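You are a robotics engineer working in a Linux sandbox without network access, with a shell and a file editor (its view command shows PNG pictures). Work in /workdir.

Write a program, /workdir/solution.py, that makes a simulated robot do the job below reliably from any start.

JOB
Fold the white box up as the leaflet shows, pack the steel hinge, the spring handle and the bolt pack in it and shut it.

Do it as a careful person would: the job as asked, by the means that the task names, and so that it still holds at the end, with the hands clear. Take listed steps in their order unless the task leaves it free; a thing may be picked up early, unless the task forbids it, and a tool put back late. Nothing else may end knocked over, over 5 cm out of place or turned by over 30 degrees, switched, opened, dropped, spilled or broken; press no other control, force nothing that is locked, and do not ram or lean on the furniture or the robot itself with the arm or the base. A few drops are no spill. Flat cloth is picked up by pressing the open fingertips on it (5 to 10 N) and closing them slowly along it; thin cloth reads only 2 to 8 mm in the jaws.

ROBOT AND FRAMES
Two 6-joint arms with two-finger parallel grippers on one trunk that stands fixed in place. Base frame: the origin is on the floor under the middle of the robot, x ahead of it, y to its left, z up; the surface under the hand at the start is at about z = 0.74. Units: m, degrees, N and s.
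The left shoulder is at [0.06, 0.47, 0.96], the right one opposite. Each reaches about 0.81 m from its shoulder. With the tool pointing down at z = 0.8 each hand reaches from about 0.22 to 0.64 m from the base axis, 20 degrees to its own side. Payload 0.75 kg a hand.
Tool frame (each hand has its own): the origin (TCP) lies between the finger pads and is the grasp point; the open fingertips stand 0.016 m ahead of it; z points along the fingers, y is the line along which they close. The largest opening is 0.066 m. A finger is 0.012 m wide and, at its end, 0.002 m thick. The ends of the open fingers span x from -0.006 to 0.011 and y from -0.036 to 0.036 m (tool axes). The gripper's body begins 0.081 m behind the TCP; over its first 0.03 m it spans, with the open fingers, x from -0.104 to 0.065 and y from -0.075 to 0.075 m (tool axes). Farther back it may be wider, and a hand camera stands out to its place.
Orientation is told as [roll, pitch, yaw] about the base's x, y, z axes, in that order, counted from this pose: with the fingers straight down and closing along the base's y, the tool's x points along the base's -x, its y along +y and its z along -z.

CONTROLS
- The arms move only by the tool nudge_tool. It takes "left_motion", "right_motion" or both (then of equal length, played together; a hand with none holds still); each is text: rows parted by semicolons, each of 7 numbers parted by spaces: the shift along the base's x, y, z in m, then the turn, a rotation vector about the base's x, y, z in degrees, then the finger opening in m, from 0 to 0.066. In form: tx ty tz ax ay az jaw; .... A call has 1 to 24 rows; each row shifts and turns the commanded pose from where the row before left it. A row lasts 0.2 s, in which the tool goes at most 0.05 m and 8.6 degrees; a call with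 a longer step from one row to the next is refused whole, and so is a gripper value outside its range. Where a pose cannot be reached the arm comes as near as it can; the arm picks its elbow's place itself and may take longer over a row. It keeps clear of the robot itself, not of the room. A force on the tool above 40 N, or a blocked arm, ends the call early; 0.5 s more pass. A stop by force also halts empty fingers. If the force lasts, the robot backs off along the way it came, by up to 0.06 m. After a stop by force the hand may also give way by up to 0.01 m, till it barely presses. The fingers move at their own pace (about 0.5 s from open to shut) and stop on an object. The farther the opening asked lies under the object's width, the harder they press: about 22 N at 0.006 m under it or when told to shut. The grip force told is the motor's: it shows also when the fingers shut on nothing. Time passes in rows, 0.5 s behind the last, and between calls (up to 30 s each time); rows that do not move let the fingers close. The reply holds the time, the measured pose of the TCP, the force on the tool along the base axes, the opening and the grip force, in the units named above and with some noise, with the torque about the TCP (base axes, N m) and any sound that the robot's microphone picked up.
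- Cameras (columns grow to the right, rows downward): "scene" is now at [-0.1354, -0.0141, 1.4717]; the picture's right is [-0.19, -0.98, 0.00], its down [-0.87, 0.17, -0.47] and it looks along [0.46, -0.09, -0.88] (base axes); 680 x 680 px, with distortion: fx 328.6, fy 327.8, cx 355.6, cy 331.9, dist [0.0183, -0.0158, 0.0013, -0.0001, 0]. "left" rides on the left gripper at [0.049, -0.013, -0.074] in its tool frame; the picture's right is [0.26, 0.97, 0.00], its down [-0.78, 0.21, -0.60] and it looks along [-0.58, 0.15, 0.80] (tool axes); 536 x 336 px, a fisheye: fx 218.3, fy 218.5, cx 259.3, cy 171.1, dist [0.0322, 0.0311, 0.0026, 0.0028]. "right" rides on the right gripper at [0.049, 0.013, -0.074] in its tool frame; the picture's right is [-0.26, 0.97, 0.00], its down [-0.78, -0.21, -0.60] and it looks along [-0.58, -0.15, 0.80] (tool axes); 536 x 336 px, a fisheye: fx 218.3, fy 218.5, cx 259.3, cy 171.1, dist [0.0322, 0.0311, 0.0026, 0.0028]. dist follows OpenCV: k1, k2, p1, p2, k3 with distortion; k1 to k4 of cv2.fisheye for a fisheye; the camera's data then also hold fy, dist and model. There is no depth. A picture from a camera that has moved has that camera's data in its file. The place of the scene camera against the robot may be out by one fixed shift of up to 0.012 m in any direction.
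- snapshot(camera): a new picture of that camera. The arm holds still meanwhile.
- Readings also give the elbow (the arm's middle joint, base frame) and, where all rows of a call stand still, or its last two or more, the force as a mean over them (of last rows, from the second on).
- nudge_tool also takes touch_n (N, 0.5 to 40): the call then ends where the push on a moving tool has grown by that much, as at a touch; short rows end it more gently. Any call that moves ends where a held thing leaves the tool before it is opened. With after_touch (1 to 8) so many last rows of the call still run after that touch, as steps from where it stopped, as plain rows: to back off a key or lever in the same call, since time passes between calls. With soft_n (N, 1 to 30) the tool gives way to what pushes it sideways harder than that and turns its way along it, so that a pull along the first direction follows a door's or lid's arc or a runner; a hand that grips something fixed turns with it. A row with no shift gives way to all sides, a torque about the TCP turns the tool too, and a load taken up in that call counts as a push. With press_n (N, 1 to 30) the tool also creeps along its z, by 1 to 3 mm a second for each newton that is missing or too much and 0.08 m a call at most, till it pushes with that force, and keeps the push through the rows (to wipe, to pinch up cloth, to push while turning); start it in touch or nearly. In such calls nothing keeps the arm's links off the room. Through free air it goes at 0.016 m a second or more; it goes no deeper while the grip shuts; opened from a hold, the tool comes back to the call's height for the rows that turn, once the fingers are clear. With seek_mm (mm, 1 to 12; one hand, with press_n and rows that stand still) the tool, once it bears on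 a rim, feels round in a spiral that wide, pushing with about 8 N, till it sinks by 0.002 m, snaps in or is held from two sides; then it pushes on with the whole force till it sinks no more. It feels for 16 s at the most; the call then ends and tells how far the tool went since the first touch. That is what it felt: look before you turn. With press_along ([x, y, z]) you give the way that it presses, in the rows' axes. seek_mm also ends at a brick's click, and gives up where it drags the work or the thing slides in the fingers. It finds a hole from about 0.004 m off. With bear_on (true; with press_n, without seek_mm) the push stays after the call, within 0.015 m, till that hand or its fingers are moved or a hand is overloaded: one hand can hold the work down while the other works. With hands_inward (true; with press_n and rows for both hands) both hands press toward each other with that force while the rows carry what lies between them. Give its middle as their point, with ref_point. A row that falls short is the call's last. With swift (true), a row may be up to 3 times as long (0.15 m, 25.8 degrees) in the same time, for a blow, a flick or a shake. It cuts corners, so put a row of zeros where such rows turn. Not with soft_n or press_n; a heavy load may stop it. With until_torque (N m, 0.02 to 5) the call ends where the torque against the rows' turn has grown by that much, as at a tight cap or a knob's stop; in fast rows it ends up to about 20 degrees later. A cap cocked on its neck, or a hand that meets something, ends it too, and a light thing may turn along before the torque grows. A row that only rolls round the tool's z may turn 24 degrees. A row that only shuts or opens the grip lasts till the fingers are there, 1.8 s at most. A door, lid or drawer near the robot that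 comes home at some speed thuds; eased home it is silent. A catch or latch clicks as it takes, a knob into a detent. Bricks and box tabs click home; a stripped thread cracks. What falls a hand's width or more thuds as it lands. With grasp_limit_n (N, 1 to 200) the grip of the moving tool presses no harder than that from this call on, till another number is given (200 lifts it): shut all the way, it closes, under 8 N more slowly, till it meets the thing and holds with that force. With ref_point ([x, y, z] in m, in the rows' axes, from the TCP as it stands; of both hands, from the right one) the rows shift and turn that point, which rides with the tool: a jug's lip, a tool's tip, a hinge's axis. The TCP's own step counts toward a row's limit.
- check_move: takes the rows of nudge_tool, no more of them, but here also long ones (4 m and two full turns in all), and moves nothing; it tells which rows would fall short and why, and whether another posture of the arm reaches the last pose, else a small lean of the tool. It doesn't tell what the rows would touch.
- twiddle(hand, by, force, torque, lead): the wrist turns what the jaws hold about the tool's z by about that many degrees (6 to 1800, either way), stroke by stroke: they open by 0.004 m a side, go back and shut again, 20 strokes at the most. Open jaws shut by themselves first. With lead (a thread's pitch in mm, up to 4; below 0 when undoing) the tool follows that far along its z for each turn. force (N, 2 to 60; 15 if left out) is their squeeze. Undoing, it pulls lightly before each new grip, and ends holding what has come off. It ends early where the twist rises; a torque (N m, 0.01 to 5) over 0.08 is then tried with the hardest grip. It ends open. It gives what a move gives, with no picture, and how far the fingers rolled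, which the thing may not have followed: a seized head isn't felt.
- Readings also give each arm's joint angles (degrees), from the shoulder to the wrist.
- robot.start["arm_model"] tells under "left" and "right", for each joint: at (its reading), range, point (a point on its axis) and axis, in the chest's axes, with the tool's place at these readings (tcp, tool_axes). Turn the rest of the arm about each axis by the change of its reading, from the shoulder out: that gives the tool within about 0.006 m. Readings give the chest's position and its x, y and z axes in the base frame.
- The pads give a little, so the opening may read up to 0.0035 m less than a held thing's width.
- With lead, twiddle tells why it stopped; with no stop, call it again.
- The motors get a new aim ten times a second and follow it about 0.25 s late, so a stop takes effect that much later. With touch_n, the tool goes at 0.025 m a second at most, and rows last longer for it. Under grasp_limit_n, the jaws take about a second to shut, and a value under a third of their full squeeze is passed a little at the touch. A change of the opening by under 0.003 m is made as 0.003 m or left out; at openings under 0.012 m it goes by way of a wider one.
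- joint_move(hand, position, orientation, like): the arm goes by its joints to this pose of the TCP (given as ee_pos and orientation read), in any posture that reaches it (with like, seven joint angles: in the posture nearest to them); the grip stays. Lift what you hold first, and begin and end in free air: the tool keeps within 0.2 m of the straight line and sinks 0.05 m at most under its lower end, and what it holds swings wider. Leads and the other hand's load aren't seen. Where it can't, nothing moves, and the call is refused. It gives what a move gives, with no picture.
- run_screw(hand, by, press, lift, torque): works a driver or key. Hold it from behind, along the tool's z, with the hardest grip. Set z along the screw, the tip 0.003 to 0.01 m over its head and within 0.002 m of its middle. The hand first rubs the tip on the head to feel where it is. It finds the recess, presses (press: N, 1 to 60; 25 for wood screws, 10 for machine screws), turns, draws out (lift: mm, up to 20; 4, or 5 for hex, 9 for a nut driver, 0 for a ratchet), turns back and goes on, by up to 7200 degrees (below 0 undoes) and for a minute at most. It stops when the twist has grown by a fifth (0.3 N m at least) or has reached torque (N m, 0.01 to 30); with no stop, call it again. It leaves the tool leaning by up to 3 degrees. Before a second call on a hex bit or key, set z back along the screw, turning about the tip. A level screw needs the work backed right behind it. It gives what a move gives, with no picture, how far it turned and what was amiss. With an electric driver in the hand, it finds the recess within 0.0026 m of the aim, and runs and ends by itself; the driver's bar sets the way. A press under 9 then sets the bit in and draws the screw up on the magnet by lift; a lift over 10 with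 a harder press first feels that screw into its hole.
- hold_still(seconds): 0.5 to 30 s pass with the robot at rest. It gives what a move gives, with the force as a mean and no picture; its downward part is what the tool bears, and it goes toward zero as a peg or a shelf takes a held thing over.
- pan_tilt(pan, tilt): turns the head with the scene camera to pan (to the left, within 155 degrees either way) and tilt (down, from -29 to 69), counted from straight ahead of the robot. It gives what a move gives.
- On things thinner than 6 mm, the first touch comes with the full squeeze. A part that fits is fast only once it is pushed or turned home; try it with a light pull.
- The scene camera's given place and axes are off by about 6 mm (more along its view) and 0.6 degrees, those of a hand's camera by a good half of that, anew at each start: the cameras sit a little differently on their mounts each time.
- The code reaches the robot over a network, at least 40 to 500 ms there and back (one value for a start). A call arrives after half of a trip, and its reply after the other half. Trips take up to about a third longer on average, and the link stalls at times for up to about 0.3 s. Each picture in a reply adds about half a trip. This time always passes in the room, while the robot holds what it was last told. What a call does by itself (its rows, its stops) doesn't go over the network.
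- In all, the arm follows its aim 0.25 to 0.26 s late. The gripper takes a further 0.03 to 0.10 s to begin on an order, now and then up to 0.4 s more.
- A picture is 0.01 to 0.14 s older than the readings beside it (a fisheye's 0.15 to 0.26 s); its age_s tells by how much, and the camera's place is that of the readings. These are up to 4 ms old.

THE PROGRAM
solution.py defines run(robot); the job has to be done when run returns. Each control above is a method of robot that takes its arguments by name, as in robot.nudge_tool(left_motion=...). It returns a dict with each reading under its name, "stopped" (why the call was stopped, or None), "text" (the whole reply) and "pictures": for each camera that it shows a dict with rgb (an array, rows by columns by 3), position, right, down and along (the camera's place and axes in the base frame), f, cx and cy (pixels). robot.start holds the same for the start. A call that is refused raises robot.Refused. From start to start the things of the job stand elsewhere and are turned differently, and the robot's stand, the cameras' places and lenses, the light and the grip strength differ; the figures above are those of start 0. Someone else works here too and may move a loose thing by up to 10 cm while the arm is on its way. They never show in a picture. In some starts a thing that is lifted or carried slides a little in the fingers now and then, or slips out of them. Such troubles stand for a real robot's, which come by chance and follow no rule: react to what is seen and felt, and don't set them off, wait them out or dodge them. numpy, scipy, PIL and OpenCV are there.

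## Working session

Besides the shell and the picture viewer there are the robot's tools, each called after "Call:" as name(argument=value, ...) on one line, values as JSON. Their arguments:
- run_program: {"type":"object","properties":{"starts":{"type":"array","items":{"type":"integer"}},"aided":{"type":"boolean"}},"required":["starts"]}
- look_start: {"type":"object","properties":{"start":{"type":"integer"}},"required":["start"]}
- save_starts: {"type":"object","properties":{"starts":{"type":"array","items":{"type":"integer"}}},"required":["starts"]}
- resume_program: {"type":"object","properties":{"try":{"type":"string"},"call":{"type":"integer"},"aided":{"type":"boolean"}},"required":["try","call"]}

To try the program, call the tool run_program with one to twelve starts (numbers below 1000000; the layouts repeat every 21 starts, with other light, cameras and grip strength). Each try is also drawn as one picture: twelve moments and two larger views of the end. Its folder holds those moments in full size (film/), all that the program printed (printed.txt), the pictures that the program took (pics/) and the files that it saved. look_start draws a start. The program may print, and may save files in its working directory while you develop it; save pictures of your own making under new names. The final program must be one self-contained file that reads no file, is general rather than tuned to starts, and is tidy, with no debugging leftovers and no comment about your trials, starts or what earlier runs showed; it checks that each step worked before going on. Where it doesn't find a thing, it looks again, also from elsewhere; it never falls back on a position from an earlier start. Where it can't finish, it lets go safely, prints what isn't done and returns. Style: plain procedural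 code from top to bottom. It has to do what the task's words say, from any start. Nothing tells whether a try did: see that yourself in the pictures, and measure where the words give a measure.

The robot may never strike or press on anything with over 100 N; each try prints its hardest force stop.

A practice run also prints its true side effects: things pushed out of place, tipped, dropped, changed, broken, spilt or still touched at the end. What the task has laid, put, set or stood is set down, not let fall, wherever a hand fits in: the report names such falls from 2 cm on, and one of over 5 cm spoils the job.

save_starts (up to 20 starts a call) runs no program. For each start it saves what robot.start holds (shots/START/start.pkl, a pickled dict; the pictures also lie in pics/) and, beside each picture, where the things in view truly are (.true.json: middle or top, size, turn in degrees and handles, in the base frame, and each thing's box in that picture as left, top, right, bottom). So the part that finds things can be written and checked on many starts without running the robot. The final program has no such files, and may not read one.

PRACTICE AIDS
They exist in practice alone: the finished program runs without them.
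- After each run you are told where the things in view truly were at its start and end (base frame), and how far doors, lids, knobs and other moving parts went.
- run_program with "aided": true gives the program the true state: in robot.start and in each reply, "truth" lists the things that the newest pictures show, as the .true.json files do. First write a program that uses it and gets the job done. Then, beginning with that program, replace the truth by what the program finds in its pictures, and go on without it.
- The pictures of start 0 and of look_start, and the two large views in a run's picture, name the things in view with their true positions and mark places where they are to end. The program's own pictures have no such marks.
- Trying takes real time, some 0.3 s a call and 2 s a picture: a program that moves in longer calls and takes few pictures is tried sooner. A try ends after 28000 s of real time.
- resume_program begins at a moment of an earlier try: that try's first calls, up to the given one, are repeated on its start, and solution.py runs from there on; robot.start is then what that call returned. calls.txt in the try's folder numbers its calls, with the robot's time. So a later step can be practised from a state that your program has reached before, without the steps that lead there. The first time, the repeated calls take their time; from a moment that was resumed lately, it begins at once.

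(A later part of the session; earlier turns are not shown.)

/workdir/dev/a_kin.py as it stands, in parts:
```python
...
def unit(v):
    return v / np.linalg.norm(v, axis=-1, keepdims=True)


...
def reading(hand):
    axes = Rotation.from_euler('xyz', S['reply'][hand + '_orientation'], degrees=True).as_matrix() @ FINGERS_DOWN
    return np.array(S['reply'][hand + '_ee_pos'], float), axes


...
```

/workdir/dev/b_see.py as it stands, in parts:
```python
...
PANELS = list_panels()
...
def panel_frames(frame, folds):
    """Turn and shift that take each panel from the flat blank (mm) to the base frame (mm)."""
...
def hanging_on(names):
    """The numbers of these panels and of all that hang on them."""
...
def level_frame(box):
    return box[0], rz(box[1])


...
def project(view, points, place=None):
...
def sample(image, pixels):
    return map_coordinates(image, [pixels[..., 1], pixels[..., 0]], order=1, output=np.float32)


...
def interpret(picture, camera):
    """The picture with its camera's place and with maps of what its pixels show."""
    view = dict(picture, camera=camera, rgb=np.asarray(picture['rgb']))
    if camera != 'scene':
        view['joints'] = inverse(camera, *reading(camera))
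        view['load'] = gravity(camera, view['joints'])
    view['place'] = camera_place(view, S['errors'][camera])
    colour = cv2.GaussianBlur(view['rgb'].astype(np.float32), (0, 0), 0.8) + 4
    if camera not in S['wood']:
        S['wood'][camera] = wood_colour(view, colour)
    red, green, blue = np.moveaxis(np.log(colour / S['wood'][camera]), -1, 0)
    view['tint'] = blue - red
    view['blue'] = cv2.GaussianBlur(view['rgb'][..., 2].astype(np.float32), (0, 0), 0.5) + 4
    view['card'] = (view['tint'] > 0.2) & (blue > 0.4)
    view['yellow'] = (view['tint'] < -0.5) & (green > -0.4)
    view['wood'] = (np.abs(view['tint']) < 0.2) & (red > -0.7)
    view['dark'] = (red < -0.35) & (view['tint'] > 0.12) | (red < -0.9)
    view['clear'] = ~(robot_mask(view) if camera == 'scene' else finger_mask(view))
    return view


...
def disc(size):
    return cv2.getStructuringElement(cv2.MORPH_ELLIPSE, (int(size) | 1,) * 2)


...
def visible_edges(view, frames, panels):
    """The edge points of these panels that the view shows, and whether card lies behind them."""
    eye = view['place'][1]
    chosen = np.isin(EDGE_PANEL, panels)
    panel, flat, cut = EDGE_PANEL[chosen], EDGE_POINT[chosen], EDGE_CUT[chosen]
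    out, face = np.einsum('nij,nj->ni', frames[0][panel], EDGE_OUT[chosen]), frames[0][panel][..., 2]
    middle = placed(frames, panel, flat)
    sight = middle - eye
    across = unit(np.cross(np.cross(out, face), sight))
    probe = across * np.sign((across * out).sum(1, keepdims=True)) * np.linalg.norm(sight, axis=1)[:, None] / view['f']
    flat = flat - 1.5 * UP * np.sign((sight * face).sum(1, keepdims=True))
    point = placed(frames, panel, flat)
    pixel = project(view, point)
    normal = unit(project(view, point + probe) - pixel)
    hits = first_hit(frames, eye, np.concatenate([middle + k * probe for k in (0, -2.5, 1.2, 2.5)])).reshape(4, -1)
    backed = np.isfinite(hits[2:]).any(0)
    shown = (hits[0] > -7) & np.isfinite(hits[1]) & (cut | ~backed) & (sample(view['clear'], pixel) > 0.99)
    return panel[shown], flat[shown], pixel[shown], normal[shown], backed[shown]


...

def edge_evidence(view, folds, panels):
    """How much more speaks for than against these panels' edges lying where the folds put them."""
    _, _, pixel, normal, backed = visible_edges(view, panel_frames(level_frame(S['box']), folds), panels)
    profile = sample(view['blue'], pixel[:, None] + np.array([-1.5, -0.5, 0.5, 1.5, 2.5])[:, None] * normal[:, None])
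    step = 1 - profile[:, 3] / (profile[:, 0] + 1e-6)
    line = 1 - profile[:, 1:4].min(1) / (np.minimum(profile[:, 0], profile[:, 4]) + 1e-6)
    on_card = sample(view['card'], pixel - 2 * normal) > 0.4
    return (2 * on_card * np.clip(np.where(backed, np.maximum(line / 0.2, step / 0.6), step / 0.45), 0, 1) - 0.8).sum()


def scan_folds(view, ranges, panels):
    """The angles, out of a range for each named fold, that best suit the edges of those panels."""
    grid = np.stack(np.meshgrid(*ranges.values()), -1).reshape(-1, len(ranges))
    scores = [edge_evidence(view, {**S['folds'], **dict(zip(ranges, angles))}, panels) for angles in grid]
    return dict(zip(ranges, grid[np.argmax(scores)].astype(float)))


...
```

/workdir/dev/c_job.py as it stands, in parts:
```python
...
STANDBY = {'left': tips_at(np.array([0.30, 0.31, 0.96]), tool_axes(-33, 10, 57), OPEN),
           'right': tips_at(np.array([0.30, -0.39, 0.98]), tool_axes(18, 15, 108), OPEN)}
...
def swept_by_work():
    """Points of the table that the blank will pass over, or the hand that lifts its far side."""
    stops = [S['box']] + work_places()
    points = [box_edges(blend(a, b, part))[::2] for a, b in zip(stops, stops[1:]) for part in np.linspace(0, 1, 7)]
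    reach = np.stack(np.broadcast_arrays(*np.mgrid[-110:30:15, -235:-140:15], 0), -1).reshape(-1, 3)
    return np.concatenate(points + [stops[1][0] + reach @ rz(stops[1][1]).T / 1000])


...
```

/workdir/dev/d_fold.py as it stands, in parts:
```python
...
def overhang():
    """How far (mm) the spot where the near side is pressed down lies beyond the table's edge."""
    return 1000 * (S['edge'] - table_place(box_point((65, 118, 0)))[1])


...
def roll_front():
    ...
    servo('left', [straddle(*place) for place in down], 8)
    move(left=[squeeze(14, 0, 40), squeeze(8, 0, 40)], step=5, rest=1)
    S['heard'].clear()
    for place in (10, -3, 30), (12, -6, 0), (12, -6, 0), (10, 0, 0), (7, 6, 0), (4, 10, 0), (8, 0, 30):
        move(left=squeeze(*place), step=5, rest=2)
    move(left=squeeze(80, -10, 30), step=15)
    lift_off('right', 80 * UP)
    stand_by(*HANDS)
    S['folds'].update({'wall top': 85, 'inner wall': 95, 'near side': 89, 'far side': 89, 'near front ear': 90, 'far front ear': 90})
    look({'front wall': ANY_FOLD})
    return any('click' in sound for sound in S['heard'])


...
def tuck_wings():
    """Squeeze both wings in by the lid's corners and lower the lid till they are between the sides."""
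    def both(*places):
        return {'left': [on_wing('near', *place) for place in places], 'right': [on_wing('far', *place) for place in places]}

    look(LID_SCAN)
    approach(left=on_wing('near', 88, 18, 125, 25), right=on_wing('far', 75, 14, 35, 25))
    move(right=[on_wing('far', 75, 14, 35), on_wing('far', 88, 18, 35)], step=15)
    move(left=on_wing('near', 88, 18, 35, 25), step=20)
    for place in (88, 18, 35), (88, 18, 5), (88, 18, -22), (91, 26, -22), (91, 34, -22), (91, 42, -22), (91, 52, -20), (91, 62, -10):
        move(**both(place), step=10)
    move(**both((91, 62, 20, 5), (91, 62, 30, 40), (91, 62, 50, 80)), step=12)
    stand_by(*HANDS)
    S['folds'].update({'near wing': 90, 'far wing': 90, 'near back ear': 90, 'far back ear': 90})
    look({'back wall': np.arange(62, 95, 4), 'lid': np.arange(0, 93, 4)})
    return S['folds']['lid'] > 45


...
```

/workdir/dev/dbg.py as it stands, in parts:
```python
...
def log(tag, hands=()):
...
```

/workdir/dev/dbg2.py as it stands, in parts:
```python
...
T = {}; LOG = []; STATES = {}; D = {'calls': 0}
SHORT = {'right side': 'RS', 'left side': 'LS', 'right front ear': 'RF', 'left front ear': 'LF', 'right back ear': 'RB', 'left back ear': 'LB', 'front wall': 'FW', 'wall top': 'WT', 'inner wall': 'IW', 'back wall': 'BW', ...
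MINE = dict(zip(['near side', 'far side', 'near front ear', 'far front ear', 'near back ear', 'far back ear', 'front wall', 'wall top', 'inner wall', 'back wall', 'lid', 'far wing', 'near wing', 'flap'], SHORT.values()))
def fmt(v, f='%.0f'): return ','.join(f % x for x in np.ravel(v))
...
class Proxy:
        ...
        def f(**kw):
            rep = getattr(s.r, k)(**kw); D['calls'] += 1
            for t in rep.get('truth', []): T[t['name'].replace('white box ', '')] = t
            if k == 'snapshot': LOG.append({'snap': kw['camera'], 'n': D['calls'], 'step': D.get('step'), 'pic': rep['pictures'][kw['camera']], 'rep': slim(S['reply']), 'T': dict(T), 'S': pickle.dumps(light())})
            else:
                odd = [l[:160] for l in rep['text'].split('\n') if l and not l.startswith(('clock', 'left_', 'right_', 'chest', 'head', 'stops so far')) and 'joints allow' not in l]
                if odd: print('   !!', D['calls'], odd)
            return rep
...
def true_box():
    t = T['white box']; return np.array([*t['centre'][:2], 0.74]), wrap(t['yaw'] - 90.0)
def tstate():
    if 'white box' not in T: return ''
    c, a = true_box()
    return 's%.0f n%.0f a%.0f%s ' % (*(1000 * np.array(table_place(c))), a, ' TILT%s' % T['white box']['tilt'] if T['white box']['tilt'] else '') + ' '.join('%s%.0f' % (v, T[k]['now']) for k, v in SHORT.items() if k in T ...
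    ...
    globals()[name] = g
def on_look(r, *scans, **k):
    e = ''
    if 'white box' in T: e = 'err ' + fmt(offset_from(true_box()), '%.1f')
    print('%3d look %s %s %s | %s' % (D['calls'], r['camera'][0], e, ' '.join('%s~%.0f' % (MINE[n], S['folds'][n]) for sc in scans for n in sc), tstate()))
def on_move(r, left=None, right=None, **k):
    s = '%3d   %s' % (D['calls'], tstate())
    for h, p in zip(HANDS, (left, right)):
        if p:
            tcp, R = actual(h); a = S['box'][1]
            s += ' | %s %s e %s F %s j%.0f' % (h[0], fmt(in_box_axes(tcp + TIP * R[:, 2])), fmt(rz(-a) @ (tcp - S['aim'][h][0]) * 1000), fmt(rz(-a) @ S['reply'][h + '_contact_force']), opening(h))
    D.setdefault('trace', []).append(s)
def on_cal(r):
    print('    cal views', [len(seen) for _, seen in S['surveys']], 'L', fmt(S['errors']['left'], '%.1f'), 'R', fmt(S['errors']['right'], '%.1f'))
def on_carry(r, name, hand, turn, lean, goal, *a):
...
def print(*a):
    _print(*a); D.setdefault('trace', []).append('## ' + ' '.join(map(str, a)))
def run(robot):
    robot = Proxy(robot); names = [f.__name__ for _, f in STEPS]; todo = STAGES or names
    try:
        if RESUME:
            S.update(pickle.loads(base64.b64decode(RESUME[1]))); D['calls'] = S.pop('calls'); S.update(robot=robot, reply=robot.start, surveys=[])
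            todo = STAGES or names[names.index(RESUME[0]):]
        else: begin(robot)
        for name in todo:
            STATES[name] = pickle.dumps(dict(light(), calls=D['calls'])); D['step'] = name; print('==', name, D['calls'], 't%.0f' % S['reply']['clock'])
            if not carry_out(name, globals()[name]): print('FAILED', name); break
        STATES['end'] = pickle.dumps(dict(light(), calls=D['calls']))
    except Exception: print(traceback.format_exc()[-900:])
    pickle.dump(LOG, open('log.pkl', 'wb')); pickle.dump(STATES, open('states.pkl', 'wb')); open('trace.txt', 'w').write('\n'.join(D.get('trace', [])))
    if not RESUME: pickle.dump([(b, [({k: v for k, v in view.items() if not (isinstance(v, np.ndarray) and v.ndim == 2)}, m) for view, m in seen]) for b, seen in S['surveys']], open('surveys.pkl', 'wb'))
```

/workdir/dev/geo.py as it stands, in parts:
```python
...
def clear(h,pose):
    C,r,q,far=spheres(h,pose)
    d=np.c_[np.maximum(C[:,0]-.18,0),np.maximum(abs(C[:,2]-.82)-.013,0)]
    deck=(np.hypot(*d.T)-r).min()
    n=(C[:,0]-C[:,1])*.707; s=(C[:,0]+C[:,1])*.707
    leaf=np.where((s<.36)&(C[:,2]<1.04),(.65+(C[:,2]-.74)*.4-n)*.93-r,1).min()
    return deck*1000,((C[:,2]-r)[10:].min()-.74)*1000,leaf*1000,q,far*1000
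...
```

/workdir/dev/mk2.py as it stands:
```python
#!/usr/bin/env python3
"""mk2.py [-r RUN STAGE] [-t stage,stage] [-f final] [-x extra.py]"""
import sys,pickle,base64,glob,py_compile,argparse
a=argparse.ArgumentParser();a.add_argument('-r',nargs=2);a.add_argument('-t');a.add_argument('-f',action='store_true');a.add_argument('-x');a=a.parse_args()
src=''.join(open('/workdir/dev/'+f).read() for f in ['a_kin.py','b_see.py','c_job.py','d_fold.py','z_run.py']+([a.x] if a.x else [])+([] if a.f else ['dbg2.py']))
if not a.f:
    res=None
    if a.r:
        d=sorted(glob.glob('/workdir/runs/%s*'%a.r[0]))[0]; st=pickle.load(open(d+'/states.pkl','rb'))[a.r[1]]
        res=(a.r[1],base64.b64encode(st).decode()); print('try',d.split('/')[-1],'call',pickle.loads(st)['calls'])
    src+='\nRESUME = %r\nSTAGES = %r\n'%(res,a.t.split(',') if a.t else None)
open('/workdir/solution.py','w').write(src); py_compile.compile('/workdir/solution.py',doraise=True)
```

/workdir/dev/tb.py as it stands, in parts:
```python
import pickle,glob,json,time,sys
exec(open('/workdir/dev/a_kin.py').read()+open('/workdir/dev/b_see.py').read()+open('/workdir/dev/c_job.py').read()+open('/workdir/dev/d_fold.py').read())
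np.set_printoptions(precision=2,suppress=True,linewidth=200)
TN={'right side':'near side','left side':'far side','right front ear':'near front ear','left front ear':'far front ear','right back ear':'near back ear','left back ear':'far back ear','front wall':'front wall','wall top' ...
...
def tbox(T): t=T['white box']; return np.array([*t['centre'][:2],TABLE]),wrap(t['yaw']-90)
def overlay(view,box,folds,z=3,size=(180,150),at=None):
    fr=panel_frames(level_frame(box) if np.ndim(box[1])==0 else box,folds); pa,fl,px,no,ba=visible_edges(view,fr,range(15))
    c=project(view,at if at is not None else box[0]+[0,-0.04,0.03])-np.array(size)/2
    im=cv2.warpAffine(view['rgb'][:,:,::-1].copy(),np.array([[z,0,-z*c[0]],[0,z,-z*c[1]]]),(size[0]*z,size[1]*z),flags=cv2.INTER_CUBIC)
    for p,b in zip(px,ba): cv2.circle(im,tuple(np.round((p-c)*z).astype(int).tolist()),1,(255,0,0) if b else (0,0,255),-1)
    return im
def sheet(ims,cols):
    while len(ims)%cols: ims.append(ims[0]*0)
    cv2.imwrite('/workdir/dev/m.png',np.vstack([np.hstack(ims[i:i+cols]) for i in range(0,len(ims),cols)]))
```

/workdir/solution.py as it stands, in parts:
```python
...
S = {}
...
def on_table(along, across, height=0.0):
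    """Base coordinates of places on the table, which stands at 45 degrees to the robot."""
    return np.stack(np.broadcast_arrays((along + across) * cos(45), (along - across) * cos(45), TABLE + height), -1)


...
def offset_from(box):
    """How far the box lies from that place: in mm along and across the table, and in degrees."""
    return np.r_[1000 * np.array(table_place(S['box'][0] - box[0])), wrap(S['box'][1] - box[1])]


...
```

```bash
cd /workdir/dev; python3 - <<'E'
s=open('dbg2.py').read()
a=s.index('def on_look'); b=s.index('def on_move')
s=s[:a]+'''TRUE = {n: k for n, v in MINE.items() for k, w in SHORT.items() if v == w}
def on_look(r, *scans, **k):
    e = ''; notes = []
    if 'white box' in T:
        off = offset_from(true_box())
        if D['step'] in ('first_survey', 'clear_the_way', 'tow', 'second_survey'): S['base'] = off
        e = fmt(off - S['base'])
        if CHEAT and np.abs(off - S['base']).max() > 6:
            c, a = true_box(); S['box'] = c + on_table(*S['base'][:2] / 1000) - on_table(0, 0), a + S['base'][2]; e += ' BADBOX'
    for n in [n for sc in scans for n in sc]:
        t = T.get(TRUE[n], {}).get('now'); bad = t is not None and abs(t - S['folds'][n]) > 10
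        notes.append('%s~%.0f%s' % (MINE[n], S['folds'][n], '(BAD)' if bad else ''))
        if bad and CHEAT: S['folds'][n] = t
    line = '%3d look %s %s %s | %s' % (D['calls'], r['camera'][0], e, ' '.join(notes), tstate())
    if line[4:] != D.get('lastlook'): print(line)
    D['lastlook'] = line[4:]
'''+s[b:]
s=s.replace("""    print('    cal views', [len(seen) for _, seen in S['surveys']], 'L', fmt(S['errors']['left'], '%.1f'), 'R', fmt(S['errors']['right'], '%.1f'))""","""    S['base'] = offset_from(true_box()) if 'white box' in T else 0
    print('    cal views', [len(seen) for _, seen in S['surveys']], 'base', fmt(S['base'], '%.1f'), 'edge %.3f' % S.get('edge', 0))""")
s=s.replace("print('==', name, D['calls'], 't%.0f' % S['reply']['clock'])","print('==', name, D['calls'])")
s=s.replace("    pickle.dump(LOG,","    print('end', D['calls'], tstate())\n    pickle.dump(LOG,")
open('dbg2.py','w').write(s)
s=open('mk2.py').read()
s=s.replace("a.add_argument('-x');","a.add_argument('-x');a.add_argument('-c',action='store_true');").replace("src+='\\nRESUME","src+='\\nCHEAT = %r'%a.c\n    src+='\\nRESUME")
open('mk2.py','w').write(s)
E
./mk2.py -c; tail -4 ../solution.py
```

```text
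CHEAT = True
RESUME = None
STAGES = None
```

Call:
run_program(starts=[5], aided=true)

```text
start 5: the program ran to its end; ended at 1423 s after 781 calls; force stops 0; side effects: none; picture: runs/054_start5/film.png
truly, at the start (base frame, m): white box middle [0.398, -0.147, 0.742], turned 136.0 degrees; steel hinge middle [0.549, 0.127, 0.749], turned -122.0 degrees; white box inside top [0.397, -0.148, 0.743], turned 136.0 degrees; spring handle middle [0.584, 0.012, 0.752], turned -151.0 degrees; bolt pack middle [0.63, -0.174, 0.75], turned -111.0 degrees; white box left back ear middle [0.404, -0.303, 0.741], turned to 0.0 degrees (shut 90.0, open 0.0); white box left side middle [0.479, -0.226, 0.742], turned to 0.0 degrees (shut 90.0, open 0.0); white box back wall middle [0.322, -0.225, 0.741], turned to 0.0 degrees (shut 90.0, open 0.0); white box left lid wing middle [0.322, -0.372, 0.741], turned to 0.0 degrees (shut 90.0, open 0.0); leaflet middle [0.504, -0.495, 0.873], turned -136.0 degrees; white box lid middle [0.251, -0.298, 0.741], turned to 0.0 degrees (shut 90.0, open 0.0); white box right front ear middle [0.392, 0.009, 0.742], turned to -0.0 degrees (shut 90.0, open 0.0); white box right side middle [0.317, -0.068, 0.742], turned to -0.0 degrees (shut 90.0, open 0.0); white box left front ear middle [0.554, -0.149, 0.742], turned to -0.0 degrees (shut 90.0, open 0.0); white box right back ear middle [0.242, -0.145, 0.741], turned to 0.0 degrees (shut 90.0, open 0.0); white box front wall middle [0.474, -0.07, 0.742], turned to -0.0 degrees (shut 90.0, open 0.0)
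truly, at the end (base frame, m): white box middle [0.394, 0.014, 0.741], turned 164.0 degrees; steel hinge middle [0.428, 0.021, 0.752], turned 75.0 degrees; white box inside top [0.394, 0.012, 0.743], turned 164.0 degrees; spring handle middle [0.659, -0.073, 0.752], turned -144.0 degrees; bolt pack middle [0.605, -0.226, 0.75], turned -156.0 degrees; white box lid flap middle [0.323, -0.237, 0.866], turned to 54.1 degrees (shut 90.0, open 0.0); leaflet middle [0.504, -0.495, 0.873], turned -136.0 degrees; white box lid middle [0.341, -0.174, 0.803], turned to 9.8 degrees (shut 90.0, open 0.0); white box left lid wing middle [0.431, -0.193, 0.82], turned to 61.3 degrees (shut 90.0, open 0.0); white box right front ear middle [0.36, 0.105, 0.769], turned to 89.6 degrees (shut 90.0, open 0.0); white box wall top middle [0.416, 0.089, 0.795], turned to 81.9 degrees (shut 90.0, open 0.0); white box right lid wing middle [0.254, -0.142, 0.82], turned to 58.8 degrees (shut 90.0, open 0.0); white box front wall middle [0.417, 0.092, 0.768], turned to 89.5 degrees (shut 90.0, open 0.0); white box inner wall middle [0.415, 0.086, 0.769], turned to 97.2 degrees (shut 90.0, open 0.0); white box right side middle [0.311, 0.038, 0.768], turned to 88.8 degrees (shut 90.0, open 0.0); white box back wall middle [0.365, -0.088, 0.752], turned to 22.6 degrees (shut 90.0, open 0.0)
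truly, parts that move: white box left back ear turns from 90 (shut) to 0 (open) degrees: 0 at the start, -7.3 to 141.8 on the way, 83.9 at the end; white box left side turns from 90 (shut) to 0 (open) degrees: 0 at the start, 0 to 138.2 on the way, 88.8 at the end; white box back wall turns from 90 (shut) to 0 (open) degrees: 0 at the start, -1.7 to 42.7 on the way, 22.6 at the end; white box left lid wing turns from 90 (shut) to 0 (open) degrees: 0 at the start, 0 to 112.3 on the way, 61.3 at the end; white box lid turns from 90 (shut) to 0 (open) degrees: 0 at the start, -0.6 to 27.1 on the way, 9.8 at the end; white box right front ear turns from 90 (shut) to 0 (open) degrees: -0 at the start, -11.9 to 140.6 on the way, 89.6 at the end; white box right side turns from 90 (shut) to 0 (open) degrees: -0 at the start, -0.9 to 140.4 on the way, 88.8 at the end; white box left front ear turns from 90 (shut) to 0 (open) degrees: -0 at the start, -7.4 to 147.8 on the way, 89.6 at the end
ght (0, 10) to 270,580 was off 1,-5
481 carry bolt pack right (0, 10) to 270,580 was off 4,-5
It did not yet work to pack.
497 carry bolt pack right (0, 10) to 270,580 was off 1,-5
498 look s -0,0,0 BW~28 LID~4 | s288 n269 a74 RS89 LS89 RF90 LF90 RB85 LB84 FW90 WT82 IW97 BW23 LID10 LW61 RW59 FL54
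509 carry bolt pack right (0, 10) to 270,580 was off 3,-3
521 carry bolt pack right (0, 10) to 270,580 was off 3,-3
522 look s -0,-0,0 BW~28 LID~4 | s288 n269 a74 RS89 LS89 RF90 LF90 RB85 LB84 FW90 WT82 IW97 BW23 LID10 LW61 RW59 FL54
533 carry bolt pack right (0, 10) to 270,580 was off 3,-4
545 carry bolt pack right (0, 10) to 270,580 was off 4,-4
557 carry bolt pack right (0, 10) to 270,580 was off 6,-5
569 carry bolt pack right (0, 10) to 270,580 was off 4,-4
581 carry bolt pack right (0, 10) to 270,580 was off 3,-5
593 carry bolt pack right (0, 10) to 270,580 was off 4,-5
605 carry bolt pack right (0, 10) to 270,580 was off 5,-6
617 carry bolt pack right (0, 10) to 270,580 was off 5,-6
629 carry bolt pack right (0, 10) to 270,580 was off 6,-6
It did not yet work to pack.
645 carry bolt pack right (0, 10) to 270,580 was off 1,-6
657 carry bolt pack right (0, 10) to 270,580 was off 2,-5
669 carry bolt pack right (0, 10) to 270,580 was off 3,-5
670 look s -0,0,0 BW~28 LID~4 | s288 n269 a74 RS89 LS89 RF90 LF90 RB85 LB84 FW90 WT82 IW97 BW23 LID10 LW61 RW59 FL54
681 carry bolt pack right (0, 10) to 270,580 was off 4,-4
682 look s 0,-0,0 BW~28 LID~4 | s288 n269 a74 RS89 LS89 RF90 LF90 RB85 LB84 FW90 WT82 IW97 BW23 LID10 LW61 RW59 FL54
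693 carry bolt pack right (0, 10) to 270,580 was off 6,-6
694 look s -0,-0,0 BW~28 LID~4 | s288 n269 a74 RS89 LS89 RF90 LF90 RB85 LB84 FW90 WT82 IW97 BW23 LID10 LW61 RW59 FL54
705 carry bolt pack right (0, 10) to 270,580 was off 4,-6
717 carry bolt pack right (0, 10) to 270,580 was off 5,-5
729 carry bolt pack right (0, 10) to 270,580 was off 1,-6
741 carry bolt pack right (0, 10) to 270,580 was off 3,-6
753 carry bolt pack right (0, 10) to 270,580 was off 6,-5
754 look s -0,0,0 BW~28 LID~4 | s288 n269 a74 RS89 LS89 RF90 LF90 RB85 LB84 FW90 WT82 IW97 BW23 LID10 LW61 RW59 FL54
765 carry bolt pack right (0, 10) to 270,580 was off 7,-5
766 look s -0,-0,0 BW~28 LID~4 | s288 n269 a74 RS89 LS89 RF90 LF90 RB85 LB84 FW90 WT82 IW97 BW23 LID10 LW61 RW59 FL54
777 carry bolt pack right (0, 10) to 270,580 was off 4,-7
It did not yet work to pack.
FAILED pack
end 781 s288 n269 a74 RS89 LS89 RF90 LF90 RB85 LB84 FW90 WT82 IW97 BW23 LID10 LW61 RW59 FL54
```

```bash
cd /workdir/runs/054_start5; head -75 printed.txt | cut -c1-190
```

```text
== first_survey 2
  4 look s 0,0,0  | s177 n385 a46 
    cal views [7] base -2.3,-6.5,-0.5 edge 0.000
== clear_the_way 34
 46 carry steel hinge left (190, 20) to 570,260 was off 6,-0
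 58 carry spring handle right (0, 50) to 420,510 was off 1,-9
 59 look s 0,0,0  | s174 n386 a46 
== tow 59
 73 look s 0,0,0  | s260 n249 a46 
== second_survey 73
    cal views [7, 13] base -4.1,-4.8,0.3 edge 0.186
== raise_far_side 116
117 look s -0,0,-0 LS~4 | s260 n249 a46 
118 look s -0,-1,-0  | s260 n249 a46 
133 look s -0,0,-0 LS~60 | s321 n249 a49 LS66
== raise_near_side 133
134 look s -0,0,-0 RS~4 LS~60 | s321 n249 a49 LS66
143 look s -1,-1,-0 LS~56 | s315 n259 a48 LS66
160 look s -1,-1,-0 RS~68(BAD) LS~80 | s322 n262 a47 RS83 LS82
== fold_front_ears 160
161 look s -1,-1,-0 RF~96(BAD) LF~0 | s322 n262 a47 RS83 LS82
170 look s -1,-0,-0 LS~76 | s279 n254 a78 RS83 LS82
194 look s -1,-1,-1 RF~0(BAD) LF~96(BAD) | s279 n255 a78 RS83 LS82 RF83 LF86
== fold_back_ears 194
195 look s -1,-1,-1 RB~88(BAD) LB~0 | s279 n255 a78 RS83 LS82 RF83 LF86
219 look s -0,-1,-0 RB~0(BAD) LB~84 | s278 n255 a76 RS83 LS82 RF83 LF86 RB85 LB84
== roll_front 219
220 look s -0,-1,0  | s278 n255 a76 RS83 LS82 RF83 LF86 RB85 LB84
252 look s -0,-0,0 FW~88 | s285 n260 a74 RS89 LS89 RF90 LF90 RB85 LB84 FW90 WT78 IW101
It did not yet work to roll_front.
257 look s -1,-0,0  | s285 n260 a74 RS89 LS89 RF90 LF90 RB85 LB84 FW90 WT78 IW101
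   !! 281 ['heard: click, click']
289 look s -1,-0,0 FW~88 | s291 n262 a73 RS89 LS89 RF90 LF90 RB85 LB84 FW90 WT81 IW98
== raise_back_wall 289
290 look s -1,-0,1 BW~0 LID~0 | s291 n262 a73 RS89 LS89 RF90 LF90 RB85 LB84 FW90 WT81 IW98
305 look s 1,-1,1 BW~36 LID~20 | s292 n268 a74 RS89 LS89 RF90 LF90 RB85 LB85 FW90 WT82 IW99 BW43 LID27
== crease_wings 305
306 look s 1,-1,1 BW~36 LID~20 RW~4 LW~0 | s292 n268 a74 RS89 LS89 RF90 LF90 RB85 LB85 FW90 WT82 IW99 BW43 LID27
324 look s 1,-1,1 BW~40 LID~8 RW~60 LW~56 | s288 n269 a74 RS89 LS89 RF90 LF90 RB85 LB85 FW90 WT82 IW98 BW40 LID10 LW61 RW59 FL-12
== crease_flap 324
325 look s 1,-1,1 BW~40 LID~8 FL~0(BAD) | s288 n269 a74 RS89 LS89 RF90 LF90 RB85 LB85 FW90 WT82 IW98 BW40 LID10 LW61 RW59 FL-12
337 look s 0,-0,0 BW~28(BAD) LID~4 FL~64 | s288 n269 a74 RS89 LS89 RF90 LF90 RB85 LB84 FW90 WT82 IW97 BW40 LID10 LW61 RW59 FL54
== pack 337
338 look s -0,-0,0 BW~28(BAD) LID~4 | s288 n269 a74 RS89 LS89 RF90 LF90 RB85 LB84 FW90 WT82 IW97 BW40 LID10 LW61 RW59 FL54
349 carry steel hinge left (180, 0) to 316,284 was off 4,-2
350 look s -0,-0,0 BW~28 LID~4 | s288 n269 a74 RS89 LS89 RF90 LF90 RB85 LB84 FW90 WT82 IW97 BW23 LID10 LW61 RW59 FL54
361 carry bolt pack right (0, 30) to 270,580 was off 7,-2
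362 look s -0,0,0 BW~28 LID~4 | s288 n269 a74 RS89 LS89 RF90 LF90 RB85 LB84 FW90 WT82 IW97 BW23 LID10 LW61 RW59 FL54
373 carry bolt pack right (0, 10) to 270,580 was off 3,-4
374 look s -0,-0,0 BW~28 LID~4 | s288 n269 a74 RS89 LS89 RF90 LF90 RB85 LB84 FW90 WT82 IW97 BW23 LID10 LW61 RW59 FL54
385 carry bolt pack right (0, 10) to 270,580 was off 3,-3
397 carry bolt pack right (0, 10) to 270,580 was off 3,-2
409 carry bolt pack right (0, 10) to 270,580 was off 2,-2
410 look s 0,-0,0 BW~28 LID~4 | s288 n269 a74 RS89 LS89 RF90 LF90 RB85 LB84 FW90 WT82 IW97 BW23 LID10 LW61 RW59 FL54
421 carry bolt pack right (0, 10) to 270,580 was off 3,-2
422 look s -0,-0,0 BW~28 LID~4 | s288 n269 a74 RS89 LS89 RF90 LF90 RB85 LB84 FW90 WT82 IW97 BW23 LID10 LW61 RW59 FL54
433 carry bolt pack right (0, 10) to 270,580 was off 3,-3
445 carry bolt pack right (0, 10) to 270,580 was off 3,-4
457 carry bolt pack right (0, 10) to 270,580 was off 5,-5
469 carry bolt pack right (0, 10) to 270,580 was off 1,-5
481 carry bolt pack right (0, 10) to 270,580 was off 4,-5
It did not yet work to pack.
497 carry bolt pack right (0, 10) to 270,580 was off 1,-5
498 look s -0,0,0 BW~28 LID~4 | s288 n269 a74 RS89 LS89 RF90 LF90 RB85 LB84 FW90 WT82 IW97 BW23 LID10 LW61 RW59 FL54
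509 carry bolt pack right (0, 10) to 270,580 was off 3,-3
521 carry bolt pack right (0, 10) to 270,580 was off 3,-3
522 look s -0,-0,0 BW~28 LID~4 | s288 n269 a74 RS89 LS89 RF90 LF90 RB85 LB84 FW90 WT82 IW97 BW23 LID10 LW61 RW59 FL54
533 carry bolt pack right (0, 10) to 270,580 was off 3,-4
545 carry bolt pack right (0, 10) to 270,580 was off 4,-4
557 carry bolt pack right (0, 10) to 270,580 was off 6,-5
569 carry bolt pack right (0, 10) to 270,580 was off 4,-4
581 carry bolt pack right (0, 10) to 270,580 was off 3,-5
593 carry bolt pack right (0, 10) to 270,580 was off 4,-5
605 carry bolt pack right (0, 10) to 270,580 was off 5,-6
617 carry bolt pack right (0, 10) to 270,580 was off 5,-6
```

```bash
cd /workdir/dev; cat > lg.py <<'E'
exec(open('/workdir/dev/tb.py').read())
def load(run):
    return pickle.load(open(sorted(glob.glob('/workdir/runs/%s*'%run))[0]+'/log.pkl','rb'))
def enter(e):
    S.clear(); S.update(pickle.loads(e['S'])); S['reply']=e['rep']; v=interpret(e['pic'],e['snap'])
    tf={n:0.0 for n in PANELS}; tf.update({TN[k]:t['now'] for k,t in e['T'].items() if k in TN})
    b=tbox(e['T']); base=S.get('base',np.zeros(3))
    return v,(b[0]+on_table(*base[:2]/1000)-on_table(0,0),b[1]+base[2]),tf
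def crop(view,at,z=4,size=(150,110)):
    c=project(view,at)-np.array(size)/2
    return cv2.warpAffine(view['rgb'][:,:,::-1].copy(),np.array([[z,0,-z*c[0]],[0,z,-z*c[1]]]),(size[0]*z,size[1]*z),flags=cv2.INTER_CUBIC)
E
cat > t10.py <<'E'
exec(open('lg.py').read())
L=load('054'); ims=[]
for e in L:
    if e['n'] in (160,170,194,219,252,305):
        v,b,tf=enter(e); ims.append(crop(v,b[0]+[0,-0.04,0.03]))
sheet(ims,2)
E
python3 t10.py
```

```text
(no output)
```

View /workdir/dev/m.png

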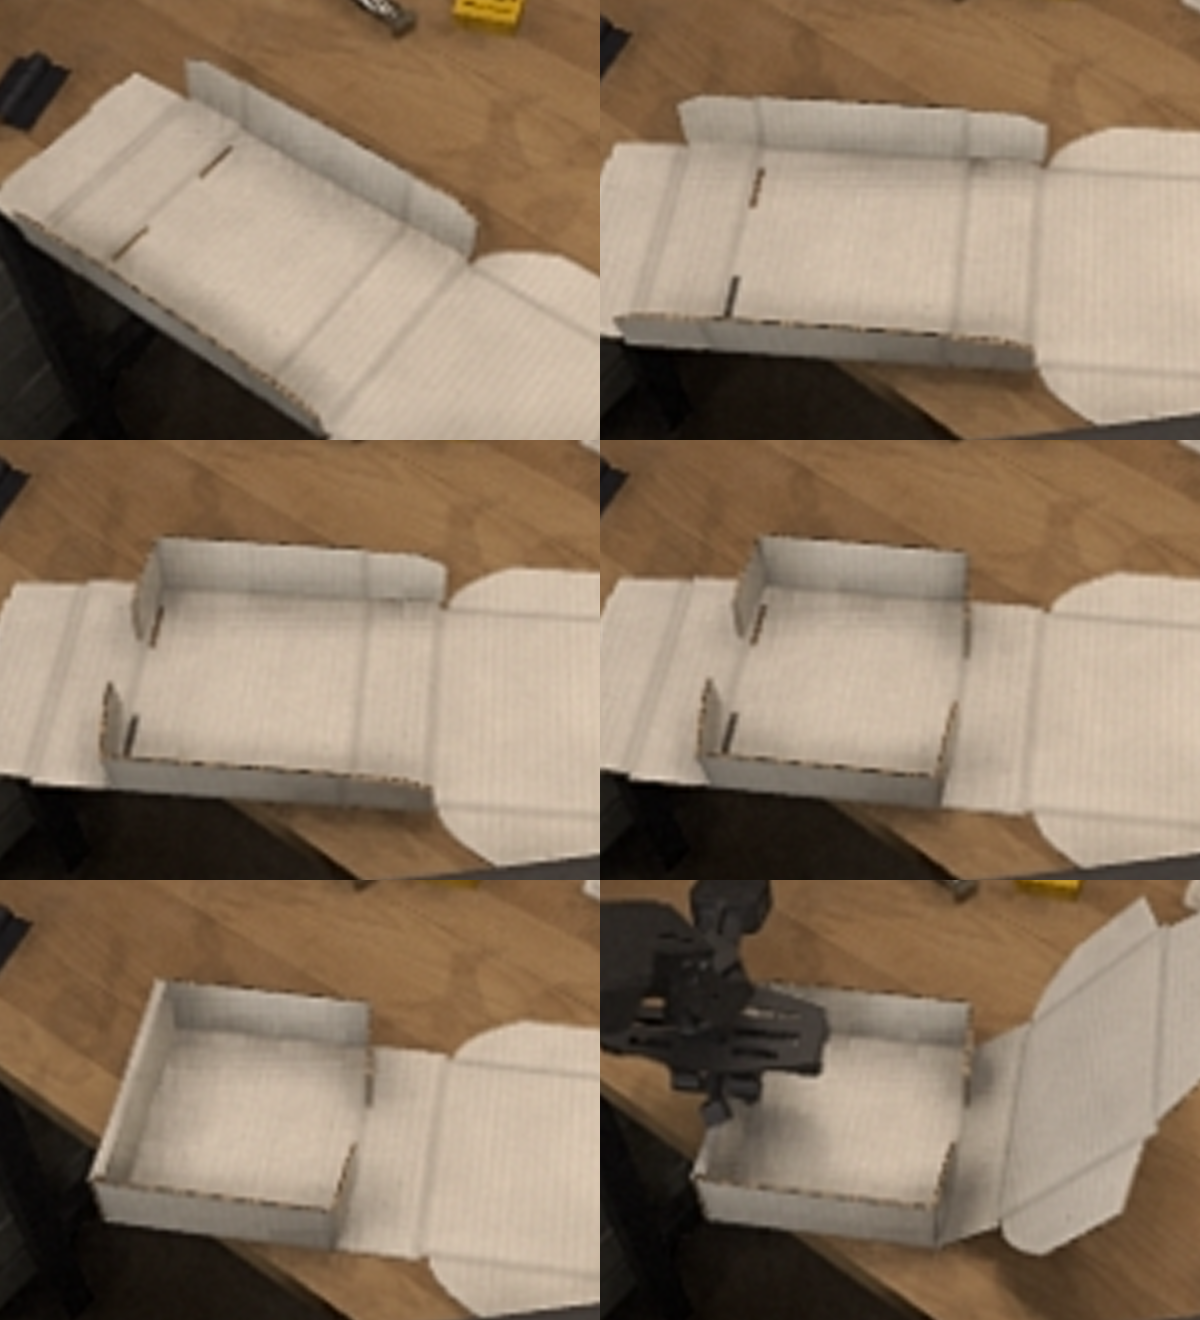

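```bash
cd /workdir/dev; cat > t10.py <<'E'
exec(open('lg.py').read())
L=load('054'); ims=[]
for e in L:
    if e['n'] in (194,324):
        v,b,tf=enter(e); at_=b[0]+[0,-0.04,0.03]
        lb=np.log(v['blue']); ridge=cv2.morphologyEx(lb,cv2.MORPH_BLACKHAT,disc(5))
        for m in (v['card']*255.,(v['tint']+0.2)*300,ridge*600):
            w=dict(v,rgb=np.clip(m,0,255).astype(np.uint8)[...,None].repeat(3,2)); ims.append(crop(w,at_,3))
        print(S['wood'])
sheet(ims,3)
E
python3 t10.py
```

```text
{'scene': array([134.31, 100.08,  67.67], dtype=float32), 'left': array([127.22, 101.95,  71.86], dtype=float32), 'right': array([147.26, 111.44,  75.92], dtype=float32)}
{'scene': array([134.31, 100.08,  67.67], dtype=float32), 'left': array([127.22, 101.95,  71.86], dtype=float32), 'right': array([147.26, 111.44,  75.92], dtype=float32)}
```

View /workdir/dev/m.png

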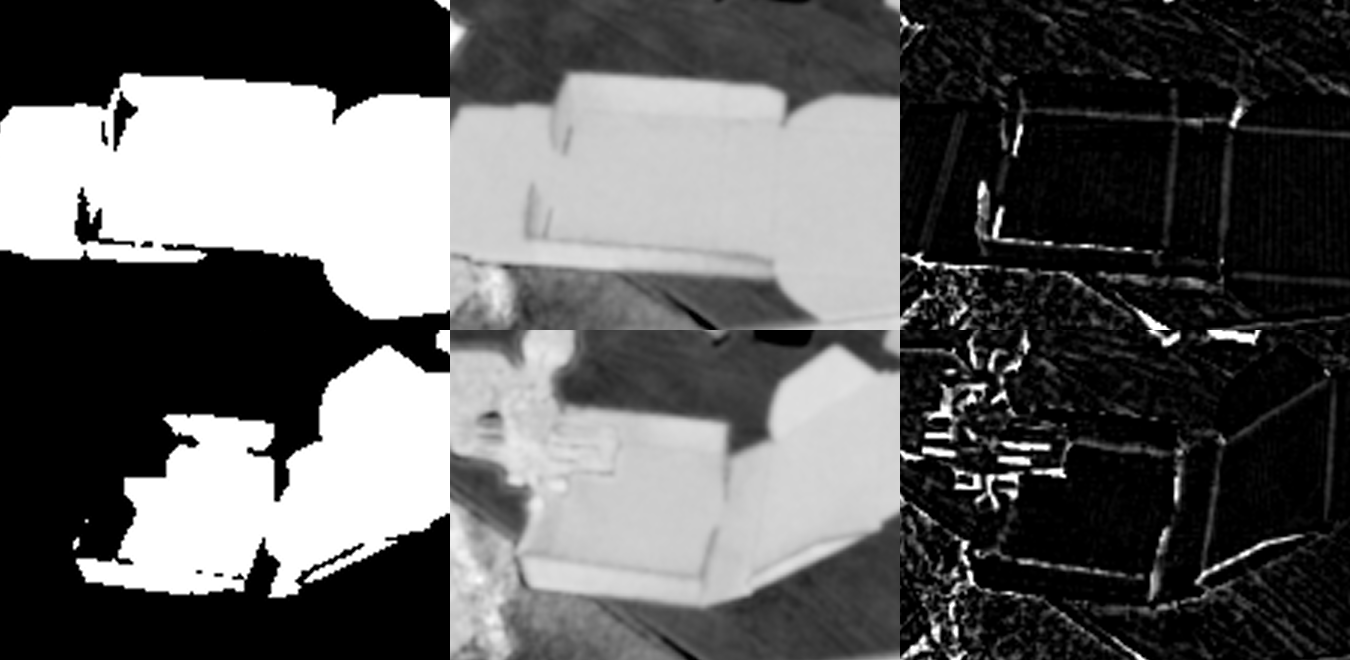

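```bash
cd /workdir/dev; python3 - <<'E'
s=open('b_see.py').read()
s=s.replace("view['card'] = (view['tint'] > 0.2) & (blue > 0.4)","view['card'] = (view['tint'] > 0.2) & (blue > (-0.1 if camera == 'scene' else 0.4))")
s=s.replace("""    shown = (hits[0] > -7) & np.isfinite(hits[1]) & (cut | ~backed) & (sample(view['clear'], pixel) > 0.99)
""","""    lined = cut & ((out * unit(sight)).sum(1) < -0.35)
    shown = (hits[0] > -7) & np.isfinite(hits[1]) & (lined | ~backed) & (sample(view['clear'], pixel) > 0.99)
""")
a=s.index('def edge_evidence'); b=s.index('def scan_folds')
s=s[:a]+'''def edge_evidence(view, folds, panels):
    """How much more speaks for than against these panels' edges lying where the folds put them.

    Against other card, a cut edge shows as a line of its brown core.
    """
    _, _, pixel, normal, backed = visible_edges(view, panel_frames(level_frame(S['box']), folds), panels)
    across = pixel + np.array([-2, -1, 0, 0.7, 1.4, 2.7])[:, None, None] * normal
    tint, blue = sample(view['tint'], across), sample(view['blue'], across)
    line = (np.minimum(tint[0], tint[5]) - tint[2:5].min(0)) / 0.08
    step = np.maximum((tint[1] - tint[4]) / 0.35, np.log(blue[1] / (blue[4] + 1e-3) + 1e-3) / 0.9)
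    return (2 * np.clip(np.where(backed, line, step), 0, 1) * sample(view['card'], across[0]) - 0.8).sum()


'''+s[b:]
open('b_see.py','w').write(s)
E
cat > t11.py <<'E'
exec(open('lg.py').read())
SH={'near side':'RS','far side':'LS','near front ear':'RF','far front ear':'LF','near back ear':'RB','far back ear':'LB','front wall':'FW','near wing':'RW','far wing':'LW','flap':'FL','back wall':'BW','lid':'LID'}
L=load(sys.argv[1]); last=None
for e in L:
    if e['snap']!='scene' or e['n']>int(sys.argv[2]) or e['step'] in('first_survey','clear_the_way','tow','second_survey'): continue
    v,b,tf=enter(e)
    if np.linalg.norm(reading('right')[0]-STANDBY['right'][0])>0.03: continue
    key=tuple(round(x/3) for x in tf.values())
    if key==last: continue
    last=key; S['box']=b; S['folds']=tf; o='%d '%e['n']
    late=tf['front wall']>80
    for n in SH:
        if late!=(n in('near wing','far wing','flap','back wall','lid')) and n!='front wall': continue
        r=np.arange(0,121,4); sc=np.array([edge_evidence(v,{**tf,n:a},hanging_on([n])) for a in r]); k=sc.argmax()
        o+=' %s %.0f/%.0f(%.0f)'%(SH[n],r[k],tf[n],sc[k]-sc[np.abs(r-r[k])>20].max())
    print(o)
E
python3 t11.py 054 360
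```

```text
117  RS 4/0(50) LS 0/0(26) RF 0/0(11) LF 4/0(15) RB 0/0(0) LB 0/0(22) FW 0/0(49)
133  RS 4/-1(69) LS 64/66(30) RF 0/0(11) LF 0/0(17) RB 4/0(1) LB 0/-0(19) FW 0/0(45)
160  RS 84/83(49) LS 80/82(70) RF 0/-1(22) LF 0/-1(13) RB 0/-1(23) LB 0/-1(19) FW 0/0(44)
194  RS 64/83(22) LS 80/82(27) RF 0/83(1) LF 88/86(7) RB 0/-1(10) LB 0/-1(16) FW 0/0(61)
219  RS 84/83(9) LS 80/82(32) RF 0/83(2) LF 88/86(6) RB 84/85(7) LB 84/84(15) FW 0/-0(63)
252  FW 88/90(67) RW 16/0(5) LW 0/0(3) FL 8/0(19) BW 0/0(105) LID 0/-0(70)
289  FW 88/90(66) RW 4/0(4) LW 4/0(2) FL 8/0(22) BW 0/0(108) LID 0/-0(73)
305  FW 88/90(16) RW 0/0(2) LW 0/0(8) FL 16/1(14) BW 32/43(67) LID 12/27(116)
324  FW 88/90(17) RW 64/59(3) LW 60/61(19) FL 0/-12(8) BW 40/40(163) LID 12/10(87)
337  FW 88/90(67) RW 24/59(17) LW 120/61(16) FL 44/54(3) BW 24/40(166) LID 120/10(37)
350  FW 88/90(67) RW 56/59(13) LW 56/61(7) FL 56/54(37) BW 24/23(163) LID 12/10(120)
```

```bash
cd /workdir/dev; sed -i 's/hanging_on(\[n\])) for a in r/range(15)) for a in r/' t11.py; time python3 t11.py 054 360; cat > t10.py <<'E'
exec(open('lg.py').read())
L=load('054'); ims=[]
for e in L:
    if e['n'] in (194,219):
        v,b,tf=enter(e); at_=b[0]+[-0.04,0.02,0.03]
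        w=dict(v,rgb=np.clip((v['tint']-0.1)*500,0,255).astype(np.uint8)[...,None].repeat(3,2))
        ims+=[overlay(v,b,tf,8,(80,55),at_),overlay(w,b,tf,8,(80,55),at_)]
sheet(ims,2)
E
python3 t10.py
```

```text
117  RS 4/0(50) LS 4/0(26) RF 0/0(12) LF 4/0(23) RB 0/0(0) LB 0/0(27) FW 0/0(53)
133  RS 4/-1(70) LS 64/66(30) RF 0/0(12) LF 0/0(16) RB 0/0(1) LB 0/-0(20) FW 0/0(53)
160  RS 84/83(50) LS 80/82(78) RF 0/-1(20) LF 0/-1(14) RB 0/-1(23) LB 0/-1(20) FW 0/0(57)
194  RS 84/83(10) LS 80/82(28) RF 0/83(1) LF 88/86(11) RB 0/-1(10) LB 0/-1(16) FW 0/0(62)
219  RS 84/83(11) LS 80/82(33) RF 0/83(2) LF 88/86(11) RB 84/85(7) LB 84/84(15) FW 0/-0(65)
252  FW 88/90(72) RW 16/0(5) LW 0/0(3) FL 8/0(19) BW 0/0(105) LID 0/-0(70)
289  FW 88/90(70) RW 4/0(4) LW 4/0(2) FL 8/0(22) BW 0/0(108) LID 0/-0(73)
305  FW 92/90(13) RW 0/0(17) LW 0/0(10) FL 16/1(25) BW 32/43(81) LID 12/27(126)
324  FW 92/90(13) RW 64/59(10) LW 60/61(19) FL 0/-12(9) BW 40/40(200) LID 12/10(129)
337  FW 88/90(70) RW 20/59(33) LW 120/61(22) FL 40/54(1) BW 24/40(175) LID 0/10(25)
350  FW 88/90(69) RW 56/59(13) LW 56/61(7) FL 56/54(40) BW 24/23(173) LID 12/10(166)
real	0m10.767s
user	0m10.038s
sys	0m0.244s
```

View /workdir/dev/m.png

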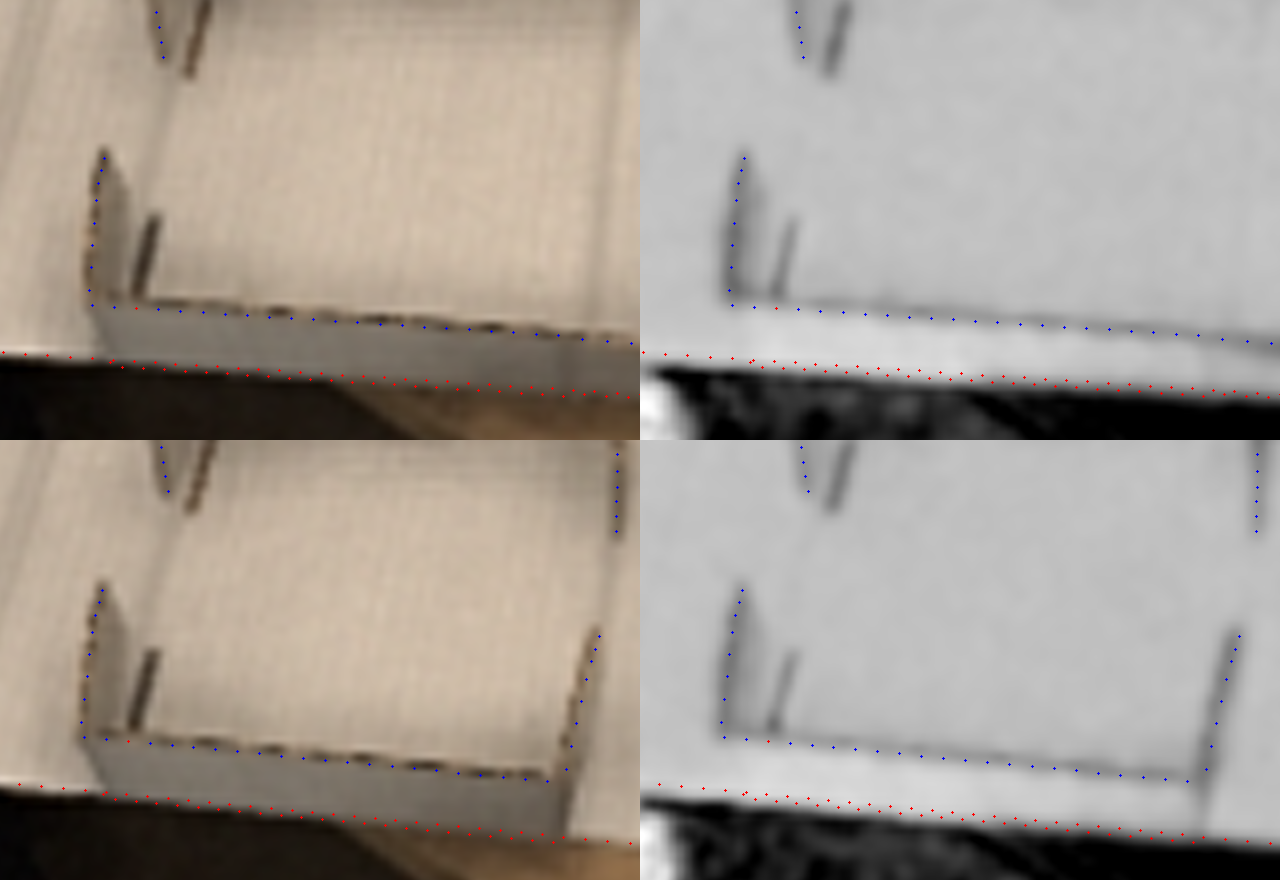

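```bash
cd /workdir/dev; python3 - <<'E'
s=open('b_see.py').read()
a=s.index("    line = (np.minimum(tint[0], tint[5])"); b=s.index('def scan_folds')
s=s[:a]+'''    card = sample(view['card'], across)
    line = card[5] * ((tint[0] + tint[5]) / 2 - tint[2:5].min(0)) / 0.08
    step = np.maximum((tint[1] - tint[4]) / 0.35, np.log(blue[1] / (blue[4] + 1e-3) + 1e-3) / 0.9)
    return (card[0] * np.where(backed, 3 * np.clip(line, 0, 1), 2 * np.clip(step, 0, 1)) - 1 - 0.4 * backed).sum()


'''+s[b:]
s=s.replace('''def scan_folds(view, ranges, panels):
    """The angles, out of a range for each named fold, that best suit the edges of those panels."""''','''def scan_folds(view, ranges, panels):
    """The angles, out of a range for each named fold, that best suit the edges of those panels."""''')
open('b_see.py','w').write(s)
E
sed -i 's/range(15)) for a in r/hanging_on([n])) for a in r/' t11.py; time python3 t11.py 054 360
```

```text
117  RS 4/0(50) LS 0/0(26) RF 0/0(11) LF 4/0(13) RB 0/0(0) LB 0/0(22) FW 0/0(50)
133  RS 4/-1(70) LS 64/66(31) RF 0/0(11) LF 0/0(16) RB 4/0(3) LB 0/-0(20) FW 0/0(45)
160  RS 80/83(97) LS 80/82(71) RF 0/-1(27) LF 0/-1(12) RB 0/-1(29) LB 0/-1(20) FW 0/0(43)
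194  RS 84/83(46) LS 80/82(32) RF 84/83(11) LF 88/86(10) RB 0/-1(20) LB 0/-1(16) FW 0/0(52)
219  RS 84/83(40) LS 80/82(40) RF 84/83(11) LF 88/86(9) RB 84/85(16) LB 84/84(20) FW 0/-0(51)
252  FW 88/90(57) RW 16/0(6) LW 0/0(3) FL 4/0(14) BW 0/0(110) LID 0/-0(72)
289  FW 88/90(57) RW 4/0(4) LW 4/0(2) FL 8/0(22) BW 0/0(113) LID 0/-0(76)
305  FW 88/90(14) RW 0/0(1) LW 0/0(8) FL 16/1(22) BW 32/43(66) LID 12/27(110)
324  FW 88/90(15) RW 60/59(23) LW 60/61(19) FL 0/-12(6) BW 40/40(167) LID 12/10(96)
337  FW 88/90(58) RW 24/59(17) LW 120/61(15) FL 44/54(5) BW 24/40(167) LID 120/10(39)
350  FW 88/90(57) RW 56/59(20) LW 56/61(7) FL 56/54(39) BW 24/23(166) LID 12/10(122)
real	0m4.159s
user	0m3.887s
sys	0m0.204s
```

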